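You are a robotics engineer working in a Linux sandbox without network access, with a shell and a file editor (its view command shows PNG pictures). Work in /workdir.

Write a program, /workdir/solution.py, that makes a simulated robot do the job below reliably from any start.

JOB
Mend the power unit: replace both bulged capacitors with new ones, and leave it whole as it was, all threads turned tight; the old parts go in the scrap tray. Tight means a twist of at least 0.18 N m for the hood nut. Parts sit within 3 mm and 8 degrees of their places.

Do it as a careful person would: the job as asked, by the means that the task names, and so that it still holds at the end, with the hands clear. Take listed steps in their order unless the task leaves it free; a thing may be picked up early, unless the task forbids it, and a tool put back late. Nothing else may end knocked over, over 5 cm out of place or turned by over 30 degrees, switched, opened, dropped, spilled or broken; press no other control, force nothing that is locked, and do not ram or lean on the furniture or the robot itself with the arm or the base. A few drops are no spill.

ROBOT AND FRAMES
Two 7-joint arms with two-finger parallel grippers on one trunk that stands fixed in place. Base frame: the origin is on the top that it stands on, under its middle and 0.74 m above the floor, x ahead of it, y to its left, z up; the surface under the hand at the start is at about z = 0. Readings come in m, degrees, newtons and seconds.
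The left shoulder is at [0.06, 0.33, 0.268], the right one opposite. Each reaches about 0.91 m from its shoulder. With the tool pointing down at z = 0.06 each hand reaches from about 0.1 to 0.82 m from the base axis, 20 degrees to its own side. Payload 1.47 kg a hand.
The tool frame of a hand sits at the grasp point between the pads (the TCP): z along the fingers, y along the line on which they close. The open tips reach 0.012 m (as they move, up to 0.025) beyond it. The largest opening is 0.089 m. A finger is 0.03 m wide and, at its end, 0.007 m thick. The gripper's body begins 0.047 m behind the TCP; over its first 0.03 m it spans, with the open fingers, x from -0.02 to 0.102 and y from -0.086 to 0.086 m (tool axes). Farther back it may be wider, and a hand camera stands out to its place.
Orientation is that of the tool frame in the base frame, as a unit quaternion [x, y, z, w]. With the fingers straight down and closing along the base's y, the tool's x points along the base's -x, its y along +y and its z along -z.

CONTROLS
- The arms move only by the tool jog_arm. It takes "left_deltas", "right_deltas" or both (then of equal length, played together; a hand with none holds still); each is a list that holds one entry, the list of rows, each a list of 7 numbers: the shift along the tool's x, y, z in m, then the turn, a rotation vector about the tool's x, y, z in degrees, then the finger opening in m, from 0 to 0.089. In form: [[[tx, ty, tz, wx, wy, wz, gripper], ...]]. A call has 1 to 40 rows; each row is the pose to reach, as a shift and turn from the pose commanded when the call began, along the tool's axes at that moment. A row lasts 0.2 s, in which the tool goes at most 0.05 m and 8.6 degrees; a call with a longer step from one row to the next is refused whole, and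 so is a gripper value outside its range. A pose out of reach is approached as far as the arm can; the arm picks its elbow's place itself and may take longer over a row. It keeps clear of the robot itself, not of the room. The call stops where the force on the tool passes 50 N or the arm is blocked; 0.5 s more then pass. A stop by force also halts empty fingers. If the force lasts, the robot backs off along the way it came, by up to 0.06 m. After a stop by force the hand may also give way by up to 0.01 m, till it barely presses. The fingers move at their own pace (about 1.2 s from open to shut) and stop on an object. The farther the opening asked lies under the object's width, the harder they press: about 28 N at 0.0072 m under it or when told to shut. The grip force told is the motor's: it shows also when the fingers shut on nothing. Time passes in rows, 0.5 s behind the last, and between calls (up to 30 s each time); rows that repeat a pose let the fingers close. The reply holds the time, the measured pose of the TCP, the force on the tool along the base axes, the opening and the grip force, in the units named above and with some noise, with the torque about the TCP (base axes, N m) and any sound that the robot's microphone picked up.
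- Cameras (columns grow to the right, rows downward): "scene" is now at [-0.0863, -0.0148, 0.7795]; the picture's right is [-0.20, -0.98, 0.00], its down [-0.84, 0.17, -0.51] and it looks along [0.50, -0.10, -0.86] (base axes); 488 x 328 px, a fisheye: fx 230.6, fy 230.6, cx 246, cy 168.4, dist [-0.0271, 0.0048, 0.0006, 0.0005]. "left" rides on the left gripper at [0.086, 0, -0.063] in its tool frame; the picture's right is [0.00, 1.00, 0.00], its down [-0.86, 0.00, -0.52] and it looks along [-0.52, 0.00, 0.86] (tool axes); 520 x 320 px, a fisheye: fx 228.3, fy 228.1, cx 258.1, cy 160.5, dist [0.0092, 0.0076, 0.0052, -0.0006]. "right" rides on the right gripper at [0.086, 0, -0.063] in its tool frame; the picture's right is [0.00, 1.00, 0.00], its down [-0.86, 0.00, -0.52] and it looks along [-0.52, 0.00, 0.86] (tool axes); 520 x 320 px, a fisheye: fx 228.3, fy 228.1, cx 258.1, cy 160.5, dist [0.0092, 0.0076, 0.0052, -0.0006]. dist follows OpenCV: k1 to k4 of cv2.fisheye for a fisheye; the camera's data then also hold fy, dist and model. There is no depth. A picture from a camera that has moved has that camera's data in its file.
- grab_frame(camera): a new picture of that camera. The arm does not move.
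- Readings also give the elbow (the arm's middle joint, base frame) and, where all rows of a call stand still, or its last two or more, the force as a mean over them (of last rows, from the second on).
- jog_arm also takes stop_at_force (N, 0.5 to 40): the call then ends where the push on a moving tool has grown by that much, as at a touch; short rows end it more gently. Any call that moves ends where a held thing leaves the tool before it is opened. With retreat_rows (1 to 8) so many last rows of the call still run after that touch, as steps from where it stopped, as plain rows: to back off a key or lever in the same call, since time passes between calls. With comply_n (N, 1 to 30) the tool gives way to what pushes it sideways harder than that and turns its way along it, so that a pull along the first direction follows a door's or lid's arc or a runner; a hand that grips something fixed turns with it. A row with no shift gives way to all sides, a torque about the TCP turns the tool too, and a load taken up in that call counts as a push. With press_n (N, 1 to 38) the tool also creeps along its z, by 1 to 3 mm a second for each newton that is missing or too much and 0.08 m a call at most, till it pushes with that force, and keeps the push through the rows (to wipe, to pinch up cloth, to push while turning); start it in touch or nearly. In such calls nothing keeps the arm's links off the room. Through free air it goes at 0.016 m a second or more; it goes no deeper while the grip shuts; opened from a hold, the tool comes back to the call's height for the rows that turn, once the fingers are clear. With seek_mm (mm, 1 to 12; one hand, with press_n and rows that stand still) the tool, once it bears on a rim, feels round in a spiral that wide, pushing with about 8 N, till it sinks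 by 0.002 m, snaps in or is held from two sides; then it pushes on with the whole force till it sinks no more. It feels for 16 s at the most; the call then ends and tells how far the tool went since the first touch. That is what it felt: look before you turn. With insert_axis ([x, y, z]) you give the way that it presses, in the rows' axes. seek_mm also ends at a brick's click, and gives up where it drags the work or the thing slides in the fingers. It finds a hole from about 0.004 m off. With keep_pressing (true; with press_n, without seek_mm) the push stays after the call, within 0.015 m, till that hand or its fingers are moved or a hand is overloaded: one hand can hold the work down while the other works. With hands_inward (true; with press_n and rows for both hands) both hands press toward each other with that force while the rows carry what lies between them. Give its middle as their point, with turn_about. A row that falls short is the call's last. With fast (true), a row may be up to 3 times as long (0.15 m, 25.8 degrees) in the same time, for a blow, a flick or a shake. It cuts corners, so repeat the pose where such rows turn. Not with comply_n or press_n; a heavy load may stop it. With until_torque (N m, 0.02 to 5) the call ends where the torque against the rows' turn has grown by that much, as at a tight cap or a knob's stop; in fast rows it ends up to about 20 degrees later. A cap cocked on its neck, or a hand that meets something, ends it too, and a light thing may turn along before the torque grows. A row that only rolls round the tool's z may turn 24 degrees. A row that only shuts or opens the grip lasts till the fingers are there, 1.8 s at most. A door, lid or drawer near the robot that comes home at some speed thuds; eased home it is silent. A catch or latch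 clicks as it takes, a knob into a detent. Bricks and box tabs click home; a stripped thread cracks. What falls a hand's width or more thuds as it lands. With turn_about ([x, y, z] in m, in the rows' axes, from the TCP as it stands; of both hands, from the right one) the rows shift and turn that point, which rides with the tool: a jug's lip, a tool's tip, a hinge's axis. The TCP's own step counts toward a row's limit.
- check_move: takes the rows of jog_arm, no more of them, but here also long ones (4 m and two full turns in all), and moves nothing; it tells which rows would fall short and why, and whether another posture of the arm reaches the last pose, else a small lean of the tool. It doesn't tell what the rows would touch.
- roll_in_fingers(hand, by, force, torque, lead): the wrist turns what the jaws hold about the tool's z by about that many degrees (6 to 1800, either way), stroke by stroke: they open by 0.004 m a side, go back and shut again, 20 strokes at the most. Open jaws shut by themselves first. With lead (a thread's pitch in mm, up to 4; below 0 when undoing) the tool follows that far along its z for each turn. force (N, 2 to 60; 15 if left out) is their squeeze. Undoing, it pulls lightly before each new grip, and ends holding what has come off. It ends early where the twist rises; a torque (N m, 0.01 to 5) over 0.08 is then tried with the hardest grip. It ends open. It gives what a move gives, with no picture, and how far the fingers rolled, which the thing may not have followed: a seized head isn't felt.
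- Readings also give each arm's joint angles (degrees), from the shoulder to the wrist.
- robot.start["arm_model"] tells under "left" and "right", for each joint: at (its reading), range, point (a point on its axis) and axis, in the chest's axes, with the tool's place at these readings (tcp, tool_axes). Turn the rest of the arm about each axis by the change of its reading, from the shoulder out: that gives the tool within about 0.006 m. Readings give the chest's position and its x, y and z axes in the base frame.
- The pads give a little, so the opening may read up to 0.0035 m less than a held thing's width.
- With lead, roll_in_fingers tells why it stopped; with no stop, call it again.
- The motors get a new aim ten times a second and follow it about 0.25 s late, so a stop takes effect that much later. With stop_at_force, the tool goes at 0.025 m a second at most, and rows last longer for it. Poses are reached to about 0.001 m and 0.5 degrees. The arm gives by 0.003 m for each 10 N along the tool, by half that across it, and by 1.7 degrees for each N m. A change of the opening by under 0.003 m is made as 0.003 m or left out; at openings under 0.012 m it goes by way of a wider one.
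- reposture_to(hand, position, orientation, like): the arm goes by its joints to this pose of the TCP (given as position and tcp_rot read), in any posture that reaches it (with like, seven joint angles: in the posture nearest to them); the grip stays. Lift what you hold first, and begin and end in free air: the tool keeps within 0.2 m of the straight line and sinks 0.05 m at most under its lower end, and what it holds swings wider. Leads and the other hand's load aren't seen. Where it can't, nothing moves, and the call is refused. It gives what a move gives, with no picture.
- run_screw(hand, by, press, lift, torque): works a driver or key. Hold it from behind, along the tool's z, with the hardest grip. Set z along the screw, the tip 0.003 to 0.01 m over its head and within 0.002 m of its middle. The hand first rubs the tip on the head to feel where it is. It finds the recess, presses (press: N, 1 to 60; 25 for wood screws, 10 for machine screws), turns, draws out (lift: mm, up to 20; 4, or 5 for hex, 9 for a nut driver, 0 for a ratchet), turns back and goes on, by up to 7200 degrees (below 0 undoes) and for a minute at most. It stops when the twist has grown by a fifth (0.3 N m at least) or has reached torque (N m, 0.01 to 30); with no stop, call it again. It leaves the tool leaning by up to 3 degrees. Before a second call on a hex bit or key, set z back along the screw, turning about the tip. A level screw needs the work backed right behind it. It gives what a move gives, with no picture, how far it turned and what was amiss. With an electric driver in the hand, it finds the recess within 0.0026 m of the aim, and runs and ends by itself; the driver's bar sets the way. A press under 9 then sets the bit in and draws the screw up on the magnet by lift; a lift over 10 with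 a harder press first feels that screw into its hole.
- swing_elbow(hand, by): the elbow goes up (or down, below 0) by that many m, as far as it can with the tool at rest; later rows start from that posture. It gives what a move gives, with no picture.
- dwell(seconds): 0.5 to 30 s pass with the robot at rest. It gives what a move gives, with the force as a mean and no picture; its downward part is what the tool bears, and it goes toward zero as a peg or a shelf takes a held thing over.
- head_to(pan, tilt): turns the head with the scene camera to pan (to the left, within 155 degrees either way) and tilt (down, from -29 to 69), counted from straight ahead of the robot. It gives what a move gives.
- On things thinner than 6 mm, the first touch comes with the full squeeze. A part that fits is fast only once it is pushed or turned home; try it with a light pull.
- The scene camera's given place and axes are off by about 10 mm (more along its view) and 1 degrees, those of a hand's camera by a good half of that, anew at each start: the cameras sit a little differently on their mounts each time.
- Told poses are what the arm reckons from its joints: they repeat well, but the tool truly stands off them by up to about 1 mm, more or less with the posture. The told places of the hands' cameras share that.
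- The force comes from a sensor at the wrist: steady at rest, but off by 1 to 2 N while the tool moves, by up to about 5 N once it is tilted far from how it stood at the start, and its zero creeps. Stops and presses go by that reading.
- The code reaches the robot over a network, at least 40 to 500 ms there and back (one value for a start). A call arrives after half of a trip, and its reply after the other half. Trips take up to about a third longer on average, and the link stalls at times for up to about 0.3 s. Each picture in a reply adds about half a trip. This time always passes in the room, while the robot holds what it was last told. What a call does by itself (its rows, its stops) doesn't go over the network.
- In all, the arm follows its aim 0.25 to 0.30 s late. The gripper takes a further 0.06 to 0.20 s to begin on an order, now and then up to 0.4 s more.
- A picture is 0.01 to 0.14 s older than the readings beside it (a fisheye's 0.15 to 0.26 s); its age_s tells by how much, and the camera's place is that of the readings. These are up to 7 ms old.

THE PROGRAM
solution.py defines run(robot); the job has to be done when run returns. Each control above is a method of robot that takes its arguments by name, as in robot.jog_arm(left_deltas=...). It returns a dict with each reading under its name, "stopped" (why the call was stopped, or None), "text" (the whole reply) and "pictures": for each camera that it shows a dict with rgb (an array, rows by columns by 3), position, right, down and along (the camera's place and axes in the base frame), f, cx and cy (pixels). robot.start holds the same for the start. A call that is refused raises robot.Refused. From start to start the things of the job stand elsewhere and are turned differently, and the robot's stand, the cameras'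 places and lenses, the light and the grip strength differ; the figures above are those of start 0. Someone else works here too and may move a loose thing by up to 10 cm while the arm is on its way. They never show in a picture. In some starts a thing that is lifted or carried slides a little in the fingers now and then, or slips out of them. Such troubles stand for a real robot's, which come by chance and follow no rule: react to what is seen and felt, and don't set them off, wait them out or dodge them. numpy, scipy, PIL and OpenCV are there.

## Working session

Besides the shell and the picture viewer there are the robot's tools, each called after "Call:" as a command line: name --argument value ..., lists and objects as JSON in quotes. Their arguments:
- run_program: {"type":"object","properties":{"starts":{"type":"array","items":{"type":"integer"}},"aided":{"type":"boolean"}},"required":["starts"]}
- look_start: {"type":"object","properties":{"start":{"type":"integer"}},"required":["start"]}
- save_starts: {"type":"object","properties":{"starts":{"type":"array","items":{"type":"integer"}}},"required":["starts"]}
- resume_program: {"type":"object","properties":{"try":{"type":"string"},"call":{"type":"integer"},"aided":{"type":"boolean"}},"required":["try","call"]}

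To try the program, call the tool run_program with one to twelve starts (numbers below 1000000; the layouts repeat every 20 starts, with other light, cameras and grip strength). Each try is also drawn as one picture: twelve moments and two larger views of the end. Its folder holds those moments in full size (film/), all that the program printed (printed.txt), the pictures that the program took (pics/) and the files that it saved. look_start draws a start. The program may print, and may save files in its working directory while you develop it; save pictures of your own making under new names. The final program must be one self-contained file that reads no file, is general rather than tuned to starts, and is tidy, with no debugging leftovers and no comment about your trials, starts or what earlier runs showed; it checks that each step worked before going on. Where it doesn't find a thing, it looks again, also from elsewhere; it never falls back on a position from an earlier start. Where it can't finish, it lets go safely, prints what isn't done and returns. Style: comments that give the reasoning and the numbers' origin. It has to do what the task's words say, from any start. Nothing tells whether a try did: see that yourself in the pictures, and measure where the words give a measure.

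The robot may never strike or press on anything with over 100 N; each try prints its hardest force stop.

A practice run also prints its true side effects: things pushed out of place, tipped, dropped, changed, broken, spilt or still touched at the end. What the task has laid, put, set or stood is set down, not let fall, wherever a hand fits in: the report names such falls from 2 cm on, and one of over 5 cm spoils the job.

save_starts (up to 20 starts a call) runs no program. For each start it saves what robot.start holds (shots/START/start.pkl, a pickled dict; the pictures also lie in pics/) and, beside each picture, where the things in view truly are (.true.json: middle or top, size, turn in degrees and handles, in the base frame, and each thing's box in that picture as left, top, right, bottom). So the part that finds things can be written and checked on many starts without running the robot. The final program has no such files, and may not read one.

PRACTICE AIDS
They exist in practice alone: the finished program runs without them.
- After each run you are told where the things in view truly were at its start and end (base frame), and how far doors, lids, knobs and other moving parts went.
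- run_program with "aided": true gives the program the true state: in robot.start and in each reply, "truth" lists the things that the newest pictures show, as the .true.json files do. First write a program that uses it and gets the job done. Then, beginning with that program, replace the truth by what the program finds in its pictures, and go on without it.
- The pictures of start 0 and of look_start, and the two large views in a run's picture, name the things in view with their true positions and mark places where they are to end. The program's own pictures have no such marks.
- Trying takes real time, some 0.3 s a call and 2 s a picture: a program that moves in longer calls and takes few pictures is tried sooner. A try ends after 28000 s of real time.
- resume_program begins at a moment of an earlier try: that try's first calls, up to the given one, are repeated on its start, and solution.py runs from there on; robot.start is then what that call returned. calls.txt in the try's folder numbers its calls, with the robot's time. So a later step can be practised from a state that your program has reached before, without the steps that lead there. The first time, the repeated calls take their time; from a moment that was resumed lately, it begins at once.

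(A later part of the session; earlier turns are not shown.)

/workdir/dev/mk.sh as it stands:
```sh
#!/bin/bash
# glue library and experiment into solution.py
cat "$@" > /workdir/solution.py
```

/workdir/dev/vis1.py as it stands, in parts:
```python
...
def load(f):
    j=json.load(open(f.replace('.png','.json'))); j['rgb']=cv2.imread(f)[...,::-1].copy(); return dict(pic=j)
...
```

Call:
run_program --starts '[120,121,122,123,124,125,126,127,128,129,130,131]' --aided true

```text
start 120: the program ran to its end; ended at 477 s after 181 calls; force stops 0; side effects: none; picture: runs/032_start120/film.png
truly, at the start (base frame, m): vented hood middle [0.399, 0.1, 0.062], turned -90.0 degrees; capacitor middle [0.278, -0.143, 0.02], turned 4.0 degrees; capacitor middle [0.319, -0.16, 0.041], turned -90.0 degrees; hood nut middle [0.399, 0.198, 0.083], turned -90.0 degrees; hood nut middle [0.399, 0.002, 0.083], turned -90.0 degrees; scrap top [0.405, -0.168, 0.012], turned 96.0 degrees; scrap tray middle [0.405, -0.168, 0.02], turned 96.0 degrees; power unit middle [0.399, 0.1, 0.05], turned -90.0 degrees; power job board middle [0.474, 0.1, 0.012], turned -90.0 degrees; power unit leaflet middle [0.635, 0.1, 0.141], turned -90.0 degrees; caddy leaflet middle [0.529, -0.55, 0.133], turned -90.0 degrees
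truly, at the end (base frame, m): vented hood middle [0.4, 0.1, 0.062], turned -90.0 degrees; capacitor middle [0.278, -0.143, 0.02], turned 4.0 degrees; capacitor middle [0.319, -0.16, 0.041], turned -90.0 degrees; hood nut middle [0.344, 0.396, 0.015], turned 62.0 degrees; hood nut middle [0.444, 0.395, 0.015], turned 90.0 degrees; scrap top [0.405, -0.168, 0.012], turned 96.0 degrees; power unit middle [0.399, 0.1, 0.05], turned -90.0 degrees; power job board middle [0.474, 0.1, 0.012], turned -90.0 degrees; power unit leaflet middle [0.635, 0.1, 0.141], turned -90.0 degrees; scrap tray middle [0.405, -0.168, 0.02], turned 96.0 degrees; pocket torch middle [0.085, -0.585, 0.048], turned -86.0 degrees; screen cloth middle [0.293, -0.686, 0.02], its own corners [[0.177, -0.641, 0.001], [0.224, -0.76, 0.001], [0.358, -0.703, 0.001], [0.304, -0.585, 0.001]], 20% lying open; valve carton middle [0.015, -0.585, 0.038], turned -86.0 degrees; caddy leaflet middle [0.529, -0.55, 0.133], turned -90.0 degrees
END ok 476.3 ['take off: there is no room to lay a part down', 'take off: the part slipped out of the fingers', 'put back: the part slipped out of the fingers']

start 121: the program ran to its end; ended at 456 s after 153 calls; force stops 0; side effects: none; picture: runs/032_start121/film.png
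truly, at the start (base frame, m): vented hood middle [0.399, 0.05, 0.062], turned -90.0 degrees; capacitor middle [0.269, -0.13, 0.02], turned -45.0 degrees; capacitor middle [0.319, -0.21, 0.041], turned -90.0 degrees; hood nut middle [0.399, 0.148, 0.083], turned -90.0 degrees; hood nut middle [0.399, -0.048, 0.083], turned -90.0 degrees; scrap top [0.397, -0.24, 0.012], turned -95.0 degrees; power unit middle [0.399, 0.05, 0.05], turned -90.0 degrees; scrap tray middle [0.397, -0.24, 0.02], turned -95.0 degrees; power unit leaflet middle [0.635, 0.05, 0.141], turned -90.0 degrees; power job board middle [0.474, 0.05, 0.012], turned -90.0 degrees; caddy leaflet middle [0.529, -0.6, 0.133], turned -90.0 degrees
truly, at the end (base frame, m): vented hood middle [0.4, 0.051, 0.062], turned -90.0 degrees; capacitor middle [0.269, -0.13, 0.02], turned -45.0 degrees; capacitor middle [0.319, -0.21, 0.041], turned -90.0 degrees; hood nut middle [0.345, 0.346, 0.015], turned 71.0 degrees; hood nut middle [0.445, 0.346, 0.015], turned 90.0 degrees; scrap top [0.397, -0.24, 0.012], turned -95.0 degrees; power unit middle [0.399, 0.05, 0.05], turned -90.0 degrees; power job board middle [0.474, 0.05, 0.012], turned -90.0 degrees; power unit leaflet middle [0.635, 0.05, 0.141], turned -90.0 degrees; scrap tray middle [0.397, -0.24, 0.02], turned -95.0 degrees; pocket torch middle [0.085, -0.635, 0.048], turned -86.0 degrees; valve carton middle [0.015, -0.635, 0.038], turned -86.0 degrees; screen cloth middle [0.293, -0.736, 0.02], its own corners [[0.177, -0.691, 0.001], [0.224, -0.81, 0.001], [0.358, -0.753, 0.001], [0.304, -0.635, 0.001]], 20% lying open; caddy leaflet middle [0.529, -0.6, 0.133], turned -90.0 degrees
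END ok 455.4 ['take off: the part slipped out of the fingers', 'put back: the part slipped out of the fingers']

start 122: the program ran to its end; ended at 450 s after 150 calls; force stops 0; side effects: none; picture: runs/032_start122/film.png
truly, at the start (base frame, m): vented hood middle [0.399, 0.1, 0.062], turned -90.0 degrees; capacitor middle [0.244, -0.046, 0.02], turned 3.0 degrees; capacitor middle [0.373, -0.139, 0.02], turned -28.0 degrees; hood nut middle [0.399, 0.198, 0.083], turned -90.0 degrees; hood nut middle [0.399, 0.002, 0.083], turned -90.0 degrees; scrap top [0.325, -0.244, 0.012], turned -7.0 degrees; power unit leaflet middle [0.635, 0.1, 0.141], turned -90.0 degrees; scrap tray middle [0.325, -0.244, 0.02], turned -7.0 degrees; power unit middle [0.399, 0.1, 0.05], turned -90.0 degrees; power job board middle [0.474, 0.1, 0.012], turned -90.0 degrees
truly, at the end (base frame, m): vented hood middle [0.4, 0.1, 0.062], turned -90.0 degrees; capacitor middle [0.244, -0.046, 0.02], turned 3.0 degrees; capacitor middle [0.373, -0.139, 0.02], turned -28.0 degrees; hood nut middle [0.344, 0.397, 0.015], turned 70.0 degrees; hood nut middle [0.444, 0.396, 0.015], turned 90.0 degrees; scrap top [0.325, -0.244, 0.012], turned -7.0 degrees; power unit middle [0.399, 0.1, 0.05], turned -90.0 degrees; power job board middle [0.474, 0.1, 0.012], turned -90.0 degrees; power unit leaflet middle [0.635, 0.1, 0.141], turned -90.0 degrees; pocket torch middle [0.085, -0.585, 0.048], turned -86.0 degrees; screen cloth middle [0.293, -0.686, 0.02], its own corners [[0.177, -0.641, 0.001], [0.224, -0.76, 0.001], [0.358, -0.703, 0.001], [0.305, -0.585, 0.001]], 20% lying open; scrap tray middle [0.325, -0.244, 0.02], turned -7.0 degrees; valve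 carton middle [0.015, -0.585, 0.038], turned -86.0 degrees; caddy leaflet middle [0.529, -0.55, 0.133], turned -90.0 degrees
END ok 449.2 ['take off: the part slipped out of the fingers', 'put back: the part slipped out of the fingers']

start 123: the program ran to its end; ended at 474 s after 181 calls; force stops 0; side effects: none; picture: runs/032_start123/film.png
truly, at the start (base frame, m): vented hood middle [0.399, 0.1, 0.062], turned -90.0 degrees; capacitor middle [0.25, -0.004, 0.02], turned -162.0 degrees; capacitor middle [0.356, -0.242, 0.02], turned 90.0 degrees; hood nut middle [0.399, 0.198, 0.083], turned -90.0 degrees; hood nut middle [0.399, 0.002, 0.083], turned -90.0 degrees; scrap top [0.434, -0.135, 0.012], turned -90.0 degrees; scrap tray middle [0.434, -0.135, 0.02], turned -90.0 degrees; power unit middle [0.399, 0.1, 0.05], turned -90.0 degrees; power unit leaflet middle [0.635, 0.1, 0.141], turned -90.0 degrees; power job board middle [0.474, 0.1, 0.012], turned -90.0 degrees
truly, at the end (base frame, m): vented hood middle [0.4, 0.1, 0.062], turned -90.0 degrees; capacitor middle [0.25, -0.004, 0.02], turned -162.0 degrees; capacitor middle [0.356, -0.242, 0.02], turned 90.0 degrees; hood nut middle [0.344, 0.396, 0.015], turned 65.0 degrees; hood nut middle [0.444, 0.396, 0.015], turned 0.0 degrees; scrap top [0.434, -0.135, 0.012], turned -90.0 degrees; power unit middle [0.399, 0.1, 0.05], turned -90.0 degrees; power job board middle [0.474, 0.1, 0.012], turned -90.0 degrees; power unit leaflet middle [0.635, 0.1, 0.141], turned -90.0 degrees; scrap tray middle [0.434, -0.135, 0.02], turned -90.0 degrees; pocket torch middle [0.085, -0.585, 0.048], turned -86.0 degrees; screen cloth middle [0.293, -0.686, 0.02], its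 own corners [[0.177, -0.641, 0.001], [0.224, -0.76, 0.001], [0.358, -0.703, 0.001], [0.304, -0.585, 0.001]], 20% lying open; valve carton middle [0.015, -0.585, 0.038], turned -86.0 degrees; caddy leaflet middle [0.529, -0.55, 0.133], turned -90.0 degrees
END ok 474.2 ['take off: there is no room to lay a part down', 'take off: the part slipped out of the fingers', 'put back: the part slipped out of the fingers']

start 124: the program ran to its end; ended at 443 s after 148 calls; force stops 0; side effects: none; picture: runs/032_start124/film.png
truly, at the start (base frame, m): vented hood middle [0.399, 0.1, 0.062], turned -90.0 degrees; capacitor middle [0.251, -0.112, 0.02], turned 134.0 degrees; capacitor middle [0.355, -0.181, 0.021], turned 127.0 degrees; hood nut middle [0.399, 0.198, 0.083], turned -90.0 degrees; hood nut middle [0.399, 0.002, 0.083], turned -90.0 degrees; scrap top [0.434, -0.135, 0.012], turned -90.0 degrees; scrap tray middle [0.434, -0.135, 0.02], turned -90.0 degrees; power unit leaflet middle [0.635, 0.1, 0.141], turned -90.0 degrees; power unit middle [0.399, 0.1, 0.05], turned -90.0 degrees; power job board middle [0.474, 0.1, 0.012], turned -90.0 degrees
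truly, at the end (base frame, m): vented hood middle [0.399, 0.1, 0.062], turned -90.0 degrees; capacitor middle [0.251, -0.112, 0.02], turned 134.0 degrees; capacitor middle [0.354, -0.181, 0.021], turned 127.0 degrees; hood nut middle [0.344, 0.397, 0.015], turned 67.0 degrees; hood nut middle [0.444, 0.396, 0.015], turned 91.0 degrees; scrap top [0.434, -0.135, 0.012], turned -90.0 degrees; power unit middle [0.399, 0.1, 0.05], turned -90.0 degrees; power job board middle [0.474, 0.1, 0.012], turned -90.0 degrees; power unit leaflet middle [0.635, 0.1, 0.141], turned -90.0 degrees; scrap tray middle [0.434, -0.135, 0.02], turned -90.0 degrees; pocket torch middle [0.085, -0.585, 0.048], turned -86.0 degrees; screen cloth middle [0.293, -0.686, 0.02], its own corners [[0.177, -0.641, 0.001], [0.224, -0.76, 0.001], [0.358, -0.703, 0.001], [0.304, -0.585, 0.001]], 20% lying open; valve carton middle [0.015, -0.585, 0.038], turned -86.0 degrees; caddy leaflet middle [0.529, -0.55, 0.133], turned -90.0 degrees
END ok 441.9 ['take off: the part slipped out of the fingers', 'put back: the part slipped out of the fingers']

start 125: the program ran to its end; ended at 419 s after 153 calls; force stops 0; side effects: none; picture: runs/032_start125/film.png
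truly, at the start (base frame, m): vented hood middle [0.349, 0.15, 0.062], turned -90.0 degrees; capacitor middle [0.216, -0.093, 0.02], turned 45.0 degrees; capacitor middle [0.269, -0.11, 0.041], turned -90.0 degrees; hood nut middle [0.349, 0.248, 0.083], turned -90.0 degrees; hood nut middle [0.349, 0.052, 0.083], turned -90.0 degrees; scrap top [0.361, -0.146, 0.012], turned -178.0 degrees; power unit middle [0.349, 0.15, 0.05], turned -90.0 degrees; power unit leaflet middle [0.585, 0.15, 0.141], turned -90.0 degrees; scrap tray middle [0.361, -0.146, 0.02], turned -178.0 degrees; power job board middle [0.424, 0.15, 0.012], turned -90.0 degrees
truly, at the end (base frame, m): vented hood middle [0.349, 0.151, 0.062], turned -90.0 degrees; capacitor middle [0.216, -0.093, 0.02], turned 45.0 degrees; capacitor middle [0.269, -0.11, 0.041], turned -90.0 degrees; hood nut middle [0.295, 0.446, 0.015], turned 57.0 degrees; hood nut middle [0.395, 0.446, 0.015], turned 89.0 degrees; scrap top [0.361, -0.146, 0.012], turned -178.0 degrees; power unit middle [0.349, 0.15, 0.05], turned -90.0 degrees; power job board middle [0.424, 0.15, 0.012], turned -90.0 degrees; power unit leaflet middle [0.585, 0.15, 0.141], turned -90.0 degrees; scrap tray middle [0.361, -0.146, 0.02], turned -178.0 degrees; screen cloth middle [0.243, -0.636, 0.02], its own corners [[0.127, -0.591, 0.001], [0.174, -0.71, 0.001], [0.308, -0.653, 0.001], [0.254, -0.535, 0.001]], 20% lying open; pocket torch middle [0.035, -0.535, 0.048], turned -86.0 degrees; caddy leaflet middle [0.479, -0.5, 0.133], turned -90.0 degrees; valve carton middle [-0.035, -0.535, 0.038], turned -86.0 degrees
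END ok 419.3 ['take off: the part slipped out of the fingers', 'put back: the part slipped out of the fingers']

start 126: the program ran to its end; ended at 543 s after 191 calls; force stops 0; side effects: none; picture: runs/032_start126/film.png
truly, at the start (base frame, m): vented hood middle [0.349, 0.2, 0.062], turned -90.0 degrees; capacitor middle [0.21, -0.038, 0.02], turned 162.0 degrees; capacitor middle [0.319, -0.052, 0.02], turned 22.0 degrees; hood nut middle [0.349, 0.298, 0.083], turned -90.0 degrees; hood nut middle [0.349, 0.102, 0.083], turned -90.0 degrees; scrap top [0.384, -0.035, 0.012], turned -90.0 degrees; scrap tray middle [0.384, -0.035, 0.02], turned -90.0 degrees; power unit leaflet middle [0.585, 0.2, 0.141], turned -90.0 degrees; power unit middle [0.349, 0.2, 0.05], turned -90.0 degrees; power job board middle [0.424, 0.2, 0.012], turned -90.0 degrees
truly, at the end (base frame, m): vented hood middle [0.35, 0.2, 0.062], turned -90.0 degrees; capacitor middle [0.21, -0.038, 0.02], turned 162.0 degrees; capacitor middle [0.319, -0.052, 0.02], turned 22.0 degrees; hood nut middle [0.294, 0.496, 0.015], turned 65.0 degrees; hood nut middle [0.394, 0.496, 0.015], turned 90.0 degrees; scrap top [0.384, -0.035, 0.012], turned -90.0 degrees; power unit middle [0.349, 0.2, 0.05], turned -90.0 degrees; power job board middle [0.424, 0.2, 0.012], turned -90.0 degrees; power unit leaflet middle [0.585, 0.2, 0.141], turned -90.0 degrees; scrap tray middle [0.384, -0.035, 0.02], turned -90.0 degrees; screen cloth middle [0.243, -0.586, 0.02], its own corners [[0.127, -0.541, 0.001], [0.174, -0.66, 0.001], [0.308, -0.603, 0.001], [0.254, -0.485, 0.001]], 20% lying open; pocket torch middle [0.035, -0.485, 0.048], turned -86.0 degrees;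 valve carton middle [-0.035, -0.485, 0.038], turned -86.0 degrees; caddy leaflet middle [0.479, -0.45, 0.133], turned -90.0 degrees
END ok 542.7 ['take off: there is no room to lay a part down', 'take off: the part slipped out of the fingers', 'put back: the part slipped out of the fingers']

start 127: the program ran to its end; ended at 417 s after 150 calls; force stops 0; side effects: none; picture: runs/032_start127/film.png
truly, at the start (base frame, m): vented hood middle [0.399, 0.1, 0.062], turned -90.0 degrees; capacitor middle [0.271, -0.136, 0.02], turned -20.0 degrees; capacitor middle [0.321, -0.182, 0.041], turned -106.0 degrees; hood nut middle [0.399, 0.198, 0.083], turned -90.0 degrees; hood nut middle [0.399, 0.002, 0.083], turned -90.0 degrees; scrap top [0.422, -0.155, 0.012], turned 174.0 degrees; power unit middle [0.399, 0.1, 0.05], turned -90.0 degrees; scrap tray middle [0.422, -0.155, 0.02], turned 174.0 degrees; power unit leaflet middle [0.635, 0.1, 0.141], turned -90.0 degrees; power job board middle [0.474, 0.1, 0.012], turned -90.0 degrees
truly, at the end (base frame, m): vented hood middle [0.398, 0.101, 0.062], turned -90.0 degrees; capacitor middle [0.271, -0.136, 0.02], turned -20.0 degrees; capacitor middle [0.324, -0.215, 0.02], turned -179.0 degrees; hood nut middle [0.343, 0.397, 0.015], turned 62.0 degrees; hood nut middle [0.445, 0.397, 0.015], turned 90.0 degrees; scrap top [0.422, -0.155, 0.012], turned 174.0 degrees; power unit middle [0.399, 0.1, 0.05], turned -90.0 degrees; power job board middle [0.474, 0.1, 0.012], turned -90.0 degrees; power unit leaflet middle [0.635, 0.1, 0.141], turned -90.0 degrees; scrap tray middle [0.422, -0.155, 0.02], turned 174.0 degrees; pocket torch middle [0.085, -0.585, 0.048], turned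 -86.0 degrees; screen cloth middle [0.293, -0.686, 0.02], its own corners [[0.177, -0.641, 0.001], [0.224, -0.76, 0.001], [0.358, -0.703, 0.001], [0.305, -0.585, 0.001]], 20% lying open; valve carton middle [0.015, -0.585, 0.038], turned -86.0 degrees; caddy leaflet middle [0.529, -0.55, 0.133], turned -90.0 degrees
END ok 416.9 ['take off: the part slipped out of the fingers', 'put back: the part slipped out of the fingers']

start 128: the program ran to its end; ended at 463 s after 157 calls; force stops 0; side effects: none; picture: runs/032_start128/film.png
truly, at the start (base frame, m): vented hood middle [0.349, 0.15, 0.062], turned -90.0 degrees; capacitor middle [0.195, 0.076, 0.02], turned -119.0 degrees; capacitor middle [0.279, -0.21, 0.02], turned 146.0 degrees; hood nut middle [0.349, 0.248, 0.083], turned -90.0 degrees; hood nut middle [0.349, 0.052, 0.083], turned -90.0 degrees; scrap top [0.375, -0.102, 0.012], turned -26.0 degrees; scrap tray middle [0.375, -0.102, 0.02], turned -26.0 degrees; power unit leaflet middle [0.585, 0.15, 0.141], turned -90.0 degrees; power unit middle [0.349, 0.15, 0.05], turned -90.0 degrees; power job board middle [0.424, 0.15, 0.012], turned -90.0 degrees
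truly, at the end (base frame, m): vented hood middle [0.349, 0.151, 0.062], turned -90.0 degrees; capacitor middle [0.195, 0.076, 0.02], turned -119.0 degrees; capacitor middle [0.279, -0.21, 0.02], turned 146.0 degrees; hood nut middle [0.294, 0.447, 0.015], turned -39.0 degrees; hood nut middle [0.394, 0.446, 0.015], turned 90.0 degrees; scrap top [0.375, -0.102, 0.012], turned -26.0 degrees; power unit middle [0.349, 0.15, 0.05], turned -90.0 degrees; power job board middle [0.424, 0.15, 0.012], turned -90.0 degrees; power unit leaflet middle [0.585, 0.15, 0.141], turned -90.0 degrees; scrap tray middle [0.375, -0.102, 0.02], turned -26.0 degrees; screen cloth middle [0.243, -0.636, 0.02], its own corners [[0.127, -0.591, 0.001], [0.174, -0.71, 0.001], [0.308, -0.653, 0.001], [0.254, -0.535, 0.001]], 20% lying open; pocket torch middle [0.035, -0.535, 0.048], turned -86.0 degrees; caddy leaflet middle [0.479, -0.5, 0.133], turned -90.0 degrees; valve carton middle [-0.035, -0.535, 0.038], turned -86.0 degrees
END ok 462.7 ['take off: the part slipped out of the fingers', 'put back: the part slipped out of the fingers']

start 129: the program ran to its end; ended at 521 s after 186 calls; force stops 0; side effects: none; picture: runs/032_start129/film.png
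truly, at the start (base frame, m): vented hood middle [0.349, 0.1, 0.062], turned -90.0 degrees; capacitor middle [0.179, -0.098, 0.02], turned -95.0 degrees; capacitor middle [0.269, -0.16, 0.041], turned -90.0 degrees; hood nut middle [0.349, 0.198, 0.083], turned -90.0 degrees; hood nut middle [0.349, 0.002, 0.083], turned -90.0 degrees; scrap top [0.374, -0.172, 0.012], turned -23.0 degrees; scrap tray middle [0.374, -0.172, 0.02], turned -23.0 degrees; power unit leaflet middle [0.585, 0.1, 0.141], turned -90.0 degrees; power unit middle [0.349, 0.1, 0.05], turned -90.0 degrees; power job board middle [0.424, 0.1, 0.012], turned -90.0 degrees
truly, at the end (base frame, m): vented hood middle [0.35, 0.1, 0.062], turned -90.0 degrees; capacitor middle [0.179, -0.098, 0.02], turned -95.0 degrees; capacitor middle [0.269, -0.16, 0.041], turned -90.0 degrees; hood nut middle [0.294, 0.396, 0.015], turned -41.0 degrees; hood nut middle [0.394, 0.395, 0.015], turned -89.0 degrees; scrap top [0.374, -0.172, 0.012], turned -23.0 degrees; power unit middle [0.349, 0.1, 0.05], turned -90.0 degrees; power job board middle [0.424, 0.1, 0.012], turned -90.0 degrees; power unit leaflet middle [0.585, 0.1, 0.141], turned -90.0 degrees; scrap tray middle [0.374, -0.172, 0.02], turned -23.0 degrees; screen cloth middle [0.243, -0.686, 0.02], its own corners [[0.127, -0.641, 0.001], [0.174, -0.76, 0.001], [0.308, -0.703, 0.001], [0.254, -0.585, 0.001]], 20% lying open; pocket torch middle [0.035, -0.585, 0.048], turned -86.0 degrees; caddy leaflet middle [0.479, -0.55, 0.133], turned -90.0 degrees; valve carton middle [-0.035, -0.585, 0.038], turned -86.0 degrees
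END ok 520.8 ['take off: there is no room to lay a part down', 'take off: the part slipped out of the fingers', 'put back: the part slipped out of the fingers']

start 130: the program ran to its end; ended at 410 s after 153 calls; force stops 0; side effects: none; picture: runs/032_start130/film.png
truly, at the start (base frame, m): vented hood middle [0.399, 0.1, 0.062], turned -90.0 degrees; capacitor middle [0.266, -0.068, 0.02], turned -110.0 degrees; capacitor middle [0.319, -0.16, 0.041], turned -90.0 degrees; hood nut middle [0.399, 0.198, 0.083], turned -90.0 degrees; hood nut middle [0.399, 0.002, 0.083], turned -90.0 degrees; scrap top [0.434, -0.135, 0.012], turned -90.0 degrees; power unit middle [0.399, 0.1, 0.05], turned -90.0 degrees; scrap tray middle [0.434, -0.135, 0.02], turned -90.0 degrees; power unit leaflet middle [0.635, 0.1, 0.141], turned -90.0 degrees; power job board middle [0.474, 0.1, 0.012], turned -90.0 degrees
truly, at the end (base frame, m): vented hood middle [0.4, 0.101, 0.062], turned -90.0 degrees; capacitor middle [0.266, -0.067, 0.02], turned -110.0 degrees; capacitor middle [0.319, -0.16, 0.041], turned -90.0 degrees; hood nut middle [0.344, 0.397, 0.015], turned 62.0 degrees; hood nut middle [0.444, 0.396, 0.015], turned 90.0 degrees; scrap top [0.434, -0.135, 0.012], turned -90.0 degrees; power unit middle [0.399, 0.1, 0.05], turned -90.0 degrees; power job board middle [0.474, 0.1, 0.012], turned -90.0 degrees; power unit leaflet middle [0.635, 0.1, 0.141], turned -90.0 degrees; scrap tray middle [0.434, -0.135, 0.02], turned -90.0 degrees; pocket torch middle [0.085, -0.585, 0.048], turned -86.0 degrees; screen cloth middle [0.293, -0.686, 0.02], its own corners [[0.177, -0.641, 0.001], [0.224, -0.76, 0.001], [0.358, -0.703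, 0.001], [0.304, -0.585, 0.001]], 20% lying open; valve carton middle [0.015, -0.585, 0.038], turned -86.0 degrees; caddy leaflet middle [0.529, -0.55, 0.133], turned -90.0 degrees
END ok 410.2 ['take off: the part slipped out of the fingers', 'put back: the part slipped out of the fingers']

start 131: the program ran to its end; ended at 426 s after 155 calls; force stops 0; side effects: none; picture: runs/032_start131/film.png
truly, at the start (base frame, m): vented hood middle [0.399, 0.1, 0.062], turned -90.0 degrees; capacitor middle [0.267, 0.104, 0.02], turned 158.0 degrees; capacitor middle [0.363, -0.245, 0.02], turned 63.0 degrees; hood nut middle [0.399, 0.198, 0.083], turned -90.0 degrees; hood nut middle [0.399, 0.002, 0.083], turned -90.0 degrees; scrap top [0.434, -0.135, 0.012], turned -90.0 degrees; power unit middle [0.399, 0.1, 0.05], turned -90.0 degrees; scrap tray middle [0.434, -0.135, 0.02], turned -90.0 degrees; power job board middle [0.474, 0.1, 0.012], turned -90.0 degrees; power unit leaflet middle [0.635, 0.1, 0.141], turned -90.0 degrees
truly, at the end (base frame, m): vented hood middle [0.4, 0.1, 0.062], turned -90.0 degrees; capacitor middle [0.268, 0.104, 0.02], turned 158.0 degrees; capacitor middle [0.363, -0.245, 0.02], turned 63.0 degrees; hood nut middle [0.345, 0.396, 0.015], turned 71.0 degrees; hood nut middle [0.445, 0.395, 0.015], turned 90.0 degrees; scrap top [0.434, -0.135, 0.012], turned -90.0 degrees; power unit middle [0.399, 0.1, 0.05], turned -90.0 degrees; power job board middle [0.474, 0.1, 0.012], turned -90.0 degrees; power unit leaflet middle [0.635, 0.1, 0.141], turned -90.0 degrees; scrap tray middle [0.434, -0.135, 0.02], turned -90.0 degrees; pocket torch middle [0.085, -0.585, 0.048], turned -86.0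 degrees; screen cloth middle [0.293, -0.686, 0.02], its own corners [[0.177, -0.641, 0.001], [0.224, -0.76, 0.001], [0.358, -0.703, 0.001], [0.304, -0.585, 0.001]], 20% lying open; valve carton middle [0.015, -0.585, 0.038], turned -86.0 degrees; caddy leaflet middle [0.529, -0.55, 0.133], turned -90.0 degrees
END ok 425.8 ['take off: the part slipped out of the fingers', 'put back: the part slipped out of the fingers']
```

```bash
cd /workdir; grep -h "locate holder\|^\* standing" runs/031_start167/log.txt | head -4; grep -h "DROP\|locate hood\|pick hood" runs/032_start127/log.txt; grep -h "pick hood" runs/032_start*/log.txt | sed 's/[][]/ /g' | awk '{print $11}' | sort | uniq -c | tr '\n' ' '; python3 - <<'P'
import pickle
vs=pickle.load(open('/workdir/runs/032_start127/views.pkl','rb'))
last=None
for v in vs:
    c=[(t['centre'],t.get('yaw_deg',t.get('turn'))) for t in (v['truth'] or []) if t['name']=='capacitor' and 'centre' in t and t['centre'][1]<-0.15]
    if c and c!=last: print(v['n'],c); last=c
P
```

```text
* locate holder 0.98 [ 318.53 -124.46   24.  ] -0.21 [0. 0. 1.]
* locate holder 0.98 [ 318.36 -124.77   24.  ] -0.24 [0. 0. 1.]
* standing 0.67 [ 321.   -161.37   44.  ] 143.17 150.00
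* locate holder 0.98 [ 318.26 -124.72   24.  ] -0.22 [ 0. -0.  1.]
* locate hood 0.89 [397.59 100.59  77.  ] -0.27 [0. 0. 1.]
* pick hood 0.87 [397.72 100.61  77.  ] -0.28 [0. 0. 1.] 89.73 (0, 0)
== DROP hood [ -2.  93. 185.] 131
* locate hood 0.85 [402.72 204.15  94.37] 40.12 [0.15 0.33 0.93]
* locate hood 0.85 [402.87 204.39  94.11] 40.13 [0.15 0.34 0.93]
* pick hood 0.85 [402.88 204.21  94.11] 40.05 [0.15 0.34 0.93] 133.25 (0, 0)
* locate hood 0.90 [393.83 305.48  59.  ] 89.55 [0. 0. 1.]
* pick hood 0.87 [394.05 305.63  59.  ] 89.56 [0. 0. 1.] 179.55 (0, 0)
== DROP hood [ -1.  37. 185.] 106
* locate hood 0.86 [374.07 152.56  97.88] 18.14 [-0.25  0.2   0.95]
* locate hood 0.86 [373.84 152.21  97.97] 18.16 [-0.25  0.2   0.95]
* locate hood 0.86 [373.86 152.46  97.79] 18.15 [-0.25  0.2   0.95]
* pick hood 0.85 [374.15 152.43  97.79] 18.14 [-0.25  0.2   0.95] 105.18 (0, 0)
* locate hood 0.91 [393.98 305.79  59.  ] 89.22 [0. 0. 1.]
* pick hood 0.87 [394.1  305.86  59.  ] 89.24 [ 0. -0.  1.] 179.22 (0, 0)
* locate hood 0.88 [397.19 101.13  77.3 ] -0.23 [-0.  0.  1.]
      8 0.84       1 0.85       4 0.92       3 0.93       2 0.94       4 0.95       2 0.98      36 1. 3 [([0.321, -0.181, 0.04], None)]
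5 [([0.321, -0.182, 0.041], None)]
38 [([0.325, -0.215, 0.02], None)]
61 [([0.324, -0.215, 0.02], None)]
```

View /workdir/runs/032_start127/film.png

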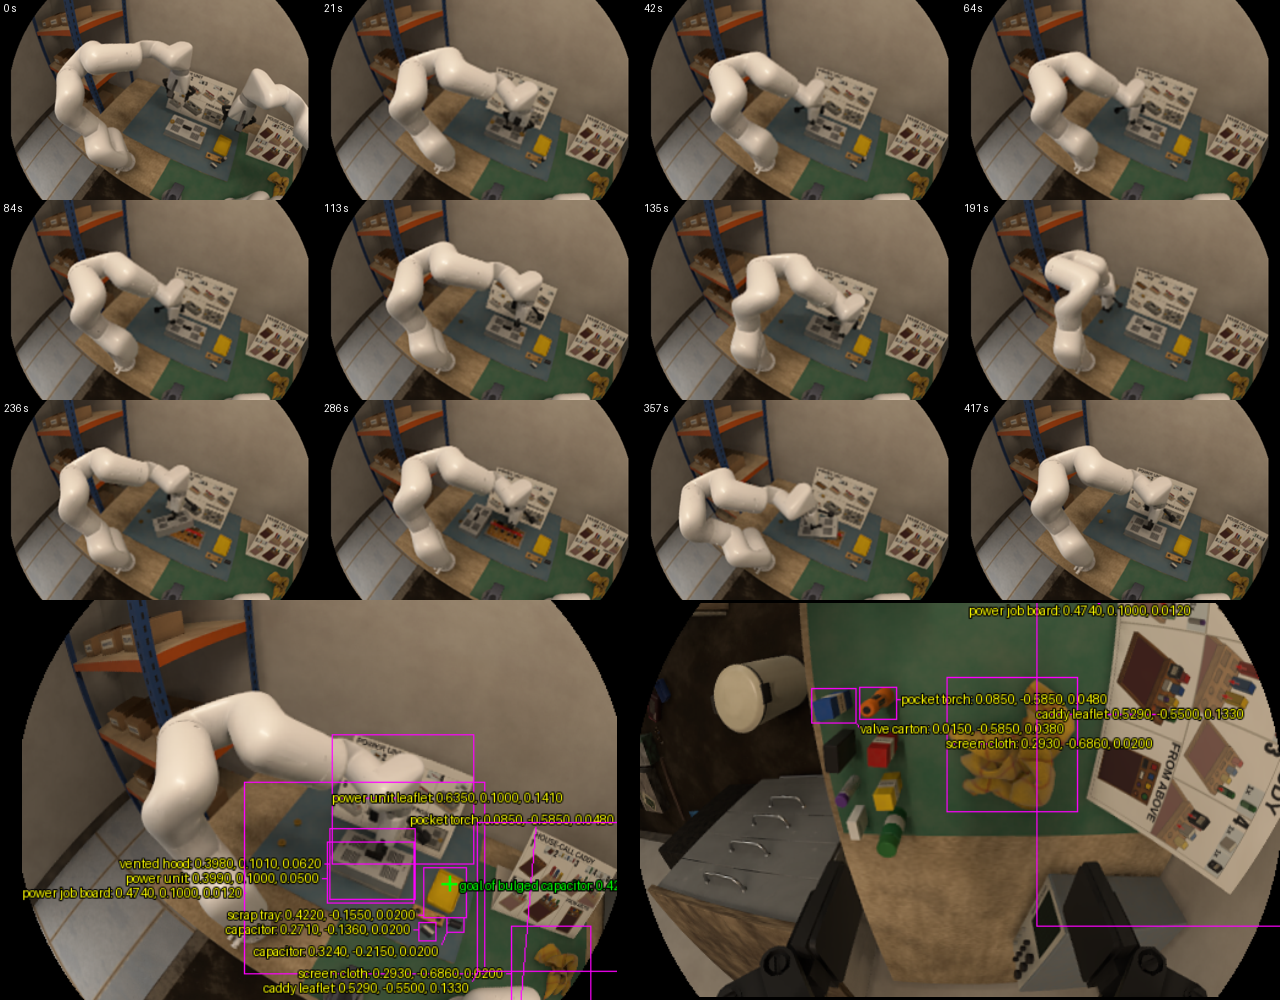

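```bash
cd /workdir; ls; wc -l src/*.py; cat final.sh; cat mk.sh; cat src/s1_base.py
```

```text
dev
final.sh
mk.sh
pics
runs
shots
solution.py
src
src_bak1
src_bak2
src_bak3
src_bak4
src_bak5
src_bak6
src_bak7
src_bak8
src_bak9
start0
view
     1 src/d_all.py
    23 src/d_drop.py
    24 src/d_fault.py
    16 src/d_flip.py
    22 src/d_hood.py
    29 src/d_mix.py
     1 src/d_open.py
    29 src/d_plug.py
     9 src/d_spare.py
    28 src/d_t.py
    19 src/d_x.py
    81 src/hooks.py
   106 src/s1_base.py
   510 src/s2_vision.py
   201 src/s3_arm.py
   221 src/s4_hand.py
  1185 src/s5_job.py
    13 src/s6_run.py
  2518 total
#!/bin/bash
# builds the final solution.py: no hooks, no notes
cd /workdir/src
cat s1_base.py s2_vision.py s3_arm.py s4_hand.py s5_job.py s6_run.py > /tmp/raw.py
python3 - <<'P'
import ast
s=open('/tmp/raw.py').read(); L=s.split('\n'); drop=set()
for n in ast.walk(ast.parse(s)):
    if isinstance(n,ast.Expr) and isinstance(n.value,ast.Call) and getattr(n.value.func,'attr','')=='note': drop|=set(range(n.lineno-1,n.end_lineno))
    if isinstance(n,ast.FunctionDef) and n.name=='note': drop|=set(range(n.lineno-1,n.end_lineno+1))
out='\n'.join(l for i,l in enumerate(L) if i not in drop).rstrip('\n')+'\n'
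ast.parse(out); assert 'note(' not in out
open('/workdir/solution.py','w').write(out); print(out.count('\n'),'lines; longest',max(map(len,out.split('\n'))))
P
#!/bin/bash
# usage: mk.sh driver.py [run step]
cd /workdir/src
cat s1_base.py s2_vision.py s3_arm.py s4_hand.py s5_job.py hooks.py "$1" > ../solution.py
if [ -n "$2" ]; then
  L=$(grep "^{'step': $3," ../runs/$2/states.txt | tail -1); echo "STATE = $L" >> ../solution.py; echo "$L" | cut -c1-30
fi
python3 -c "import ast;ast.parse(open('/workdir/solution.py').read())"
"""Mend the power unit: swap its two bulged capacitors for the spares and close it again.

The left hand does the work and its camera does the seeing.  Lengths are in m, angles in
degrees, forces in N.  Sizes of parts were measured in rectified pictures and by touch.
"""
from collections import namedtuple
from contextlib import suppress
from functools import lru_cache

import cv2
import numpy as np
from scipy.optimize import least_squares, minimize
from scipy.spatial.transform import Rotation

# ---------------------------------------------------------------------------- the parts

MAT_Z = 0.008                    # top of the job board; the table round it is at 0
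BASE_Z = 0.025                   # rim of the unit's base
BOARD_Z = 0.026                  # circuit board, on which the capacitors and the hood stand
BAR_Z = 0.075                    # top of the clamp bar in its place
HOOD_Z = 0.077                   # top of the hood in its place
STUD_Z = 0.092                   # tips of the two studs
HOLDER_Z = 0.024                 # top of the wooden holder for spares
TRAY_Z, TRAY_FLOOR_Z = 0.032, 0.012
MAT_FRONT, MAT_SIDE = 0.19, 0.36 # the mat's edges, from the unit's middle
LEAFLET_X = 0.14                 # the leaflet's foot is this far behind the unit's middle
STUDS = (0.098, -0.098)          # along the unit from its middle, like the sockets
SOCKETS = (-0.066, -0.022, 0.022, 0.066)
HOLES = (-0.035, 0.035)          # along the holder from its middle
CAP_R, CAP_H, PIN_H = 0.0125, 0.040, 0.007
STRIPE = 27.5                    # the pale polarity stripe spans this angle to either side
NUT_R, NUT_H, PITCH = 0.013, 0.013, 0.001
DISC_H = 0.010                   # of a nut's knurled disc; the rest of its height is a collar below
BAR_H, HOOD_H, HANDLE_H = 0.008, 0.051, 0.020
REACH_OF_TIPS = 0.025            # of the fingers beyond the grasp point, at the openings used here


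def finger_thickness(up, x):
    """Of a finger, that far up from its tip and x from its middle: a plate, a block behind it, then links."""
    block = 0.0145 if abs(x) < 0.008 else 0.007
    return np.interp(up, [0.008, 0.010, 0.035, 0.045, 0.06], [0.007, block, block, 0.025, 0.040])


# ---------------------------------------------------------------------------- geometry

def turn(axis, degrees):
    return Rotation.from_euler(axis, degrees, degrees=True).as_matrix()


def wrap(degrees, period=360):
    return (degrees + period / 2) % period - period / 2


def heading(vector):
    return np.degrees(np.arctan2(vector[1], vector[0]))


def apart(a, b):
    """Distance on the level."""
    return np.hypot(a[0] - b[0], a[1] - b[1])


def at_height(point, z):
    return np.array([point[0], point[1], z])


class Pose:
    """A place and an orientation; calling it takes local points to the outer frame."""

    def __init__(self, p=(0, 0, 0), R=np.eye(3)):
        self.p, self.R = np.array(p, float), R

    def __call__(self, points):
        return self.p + np.asarray(points, float) @ self.R.T

    def __matmul__(self, other):
        return Pose(self(other.p), self.R @ other.R)

    def local(self, points):
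        return (np.asarray(points, float) - self.p) @ self.R

    def inverse(self):
        return Pose(-self.p @ self.R, self.R.T)

    def nudged(self, step):
        """Shifted by step[:3] in the outer frame, turned by step[3:] about its own axes."""
        return Pose(self.p + step[:3], self.R @ Rotation.from_rotvec(step[3:], degrees=True).as_matrix())

    @property
    def yaw(self):
        return heading(self.R[:, 0])

    @property
    def slant(self):
        """The sine of its z's angle from the upright."""
        return np.hypot(*self.R[:2, 2])


def level(point, z, yaw):
    return Pose(at_height(point, z), turn('z', yaw))


def turned_to(pose, yaw):
    """Turned about its own z, which is taken to be near upright."""
    return pose @ Pose(R=turn('z', yaw - pose.yaw))
```

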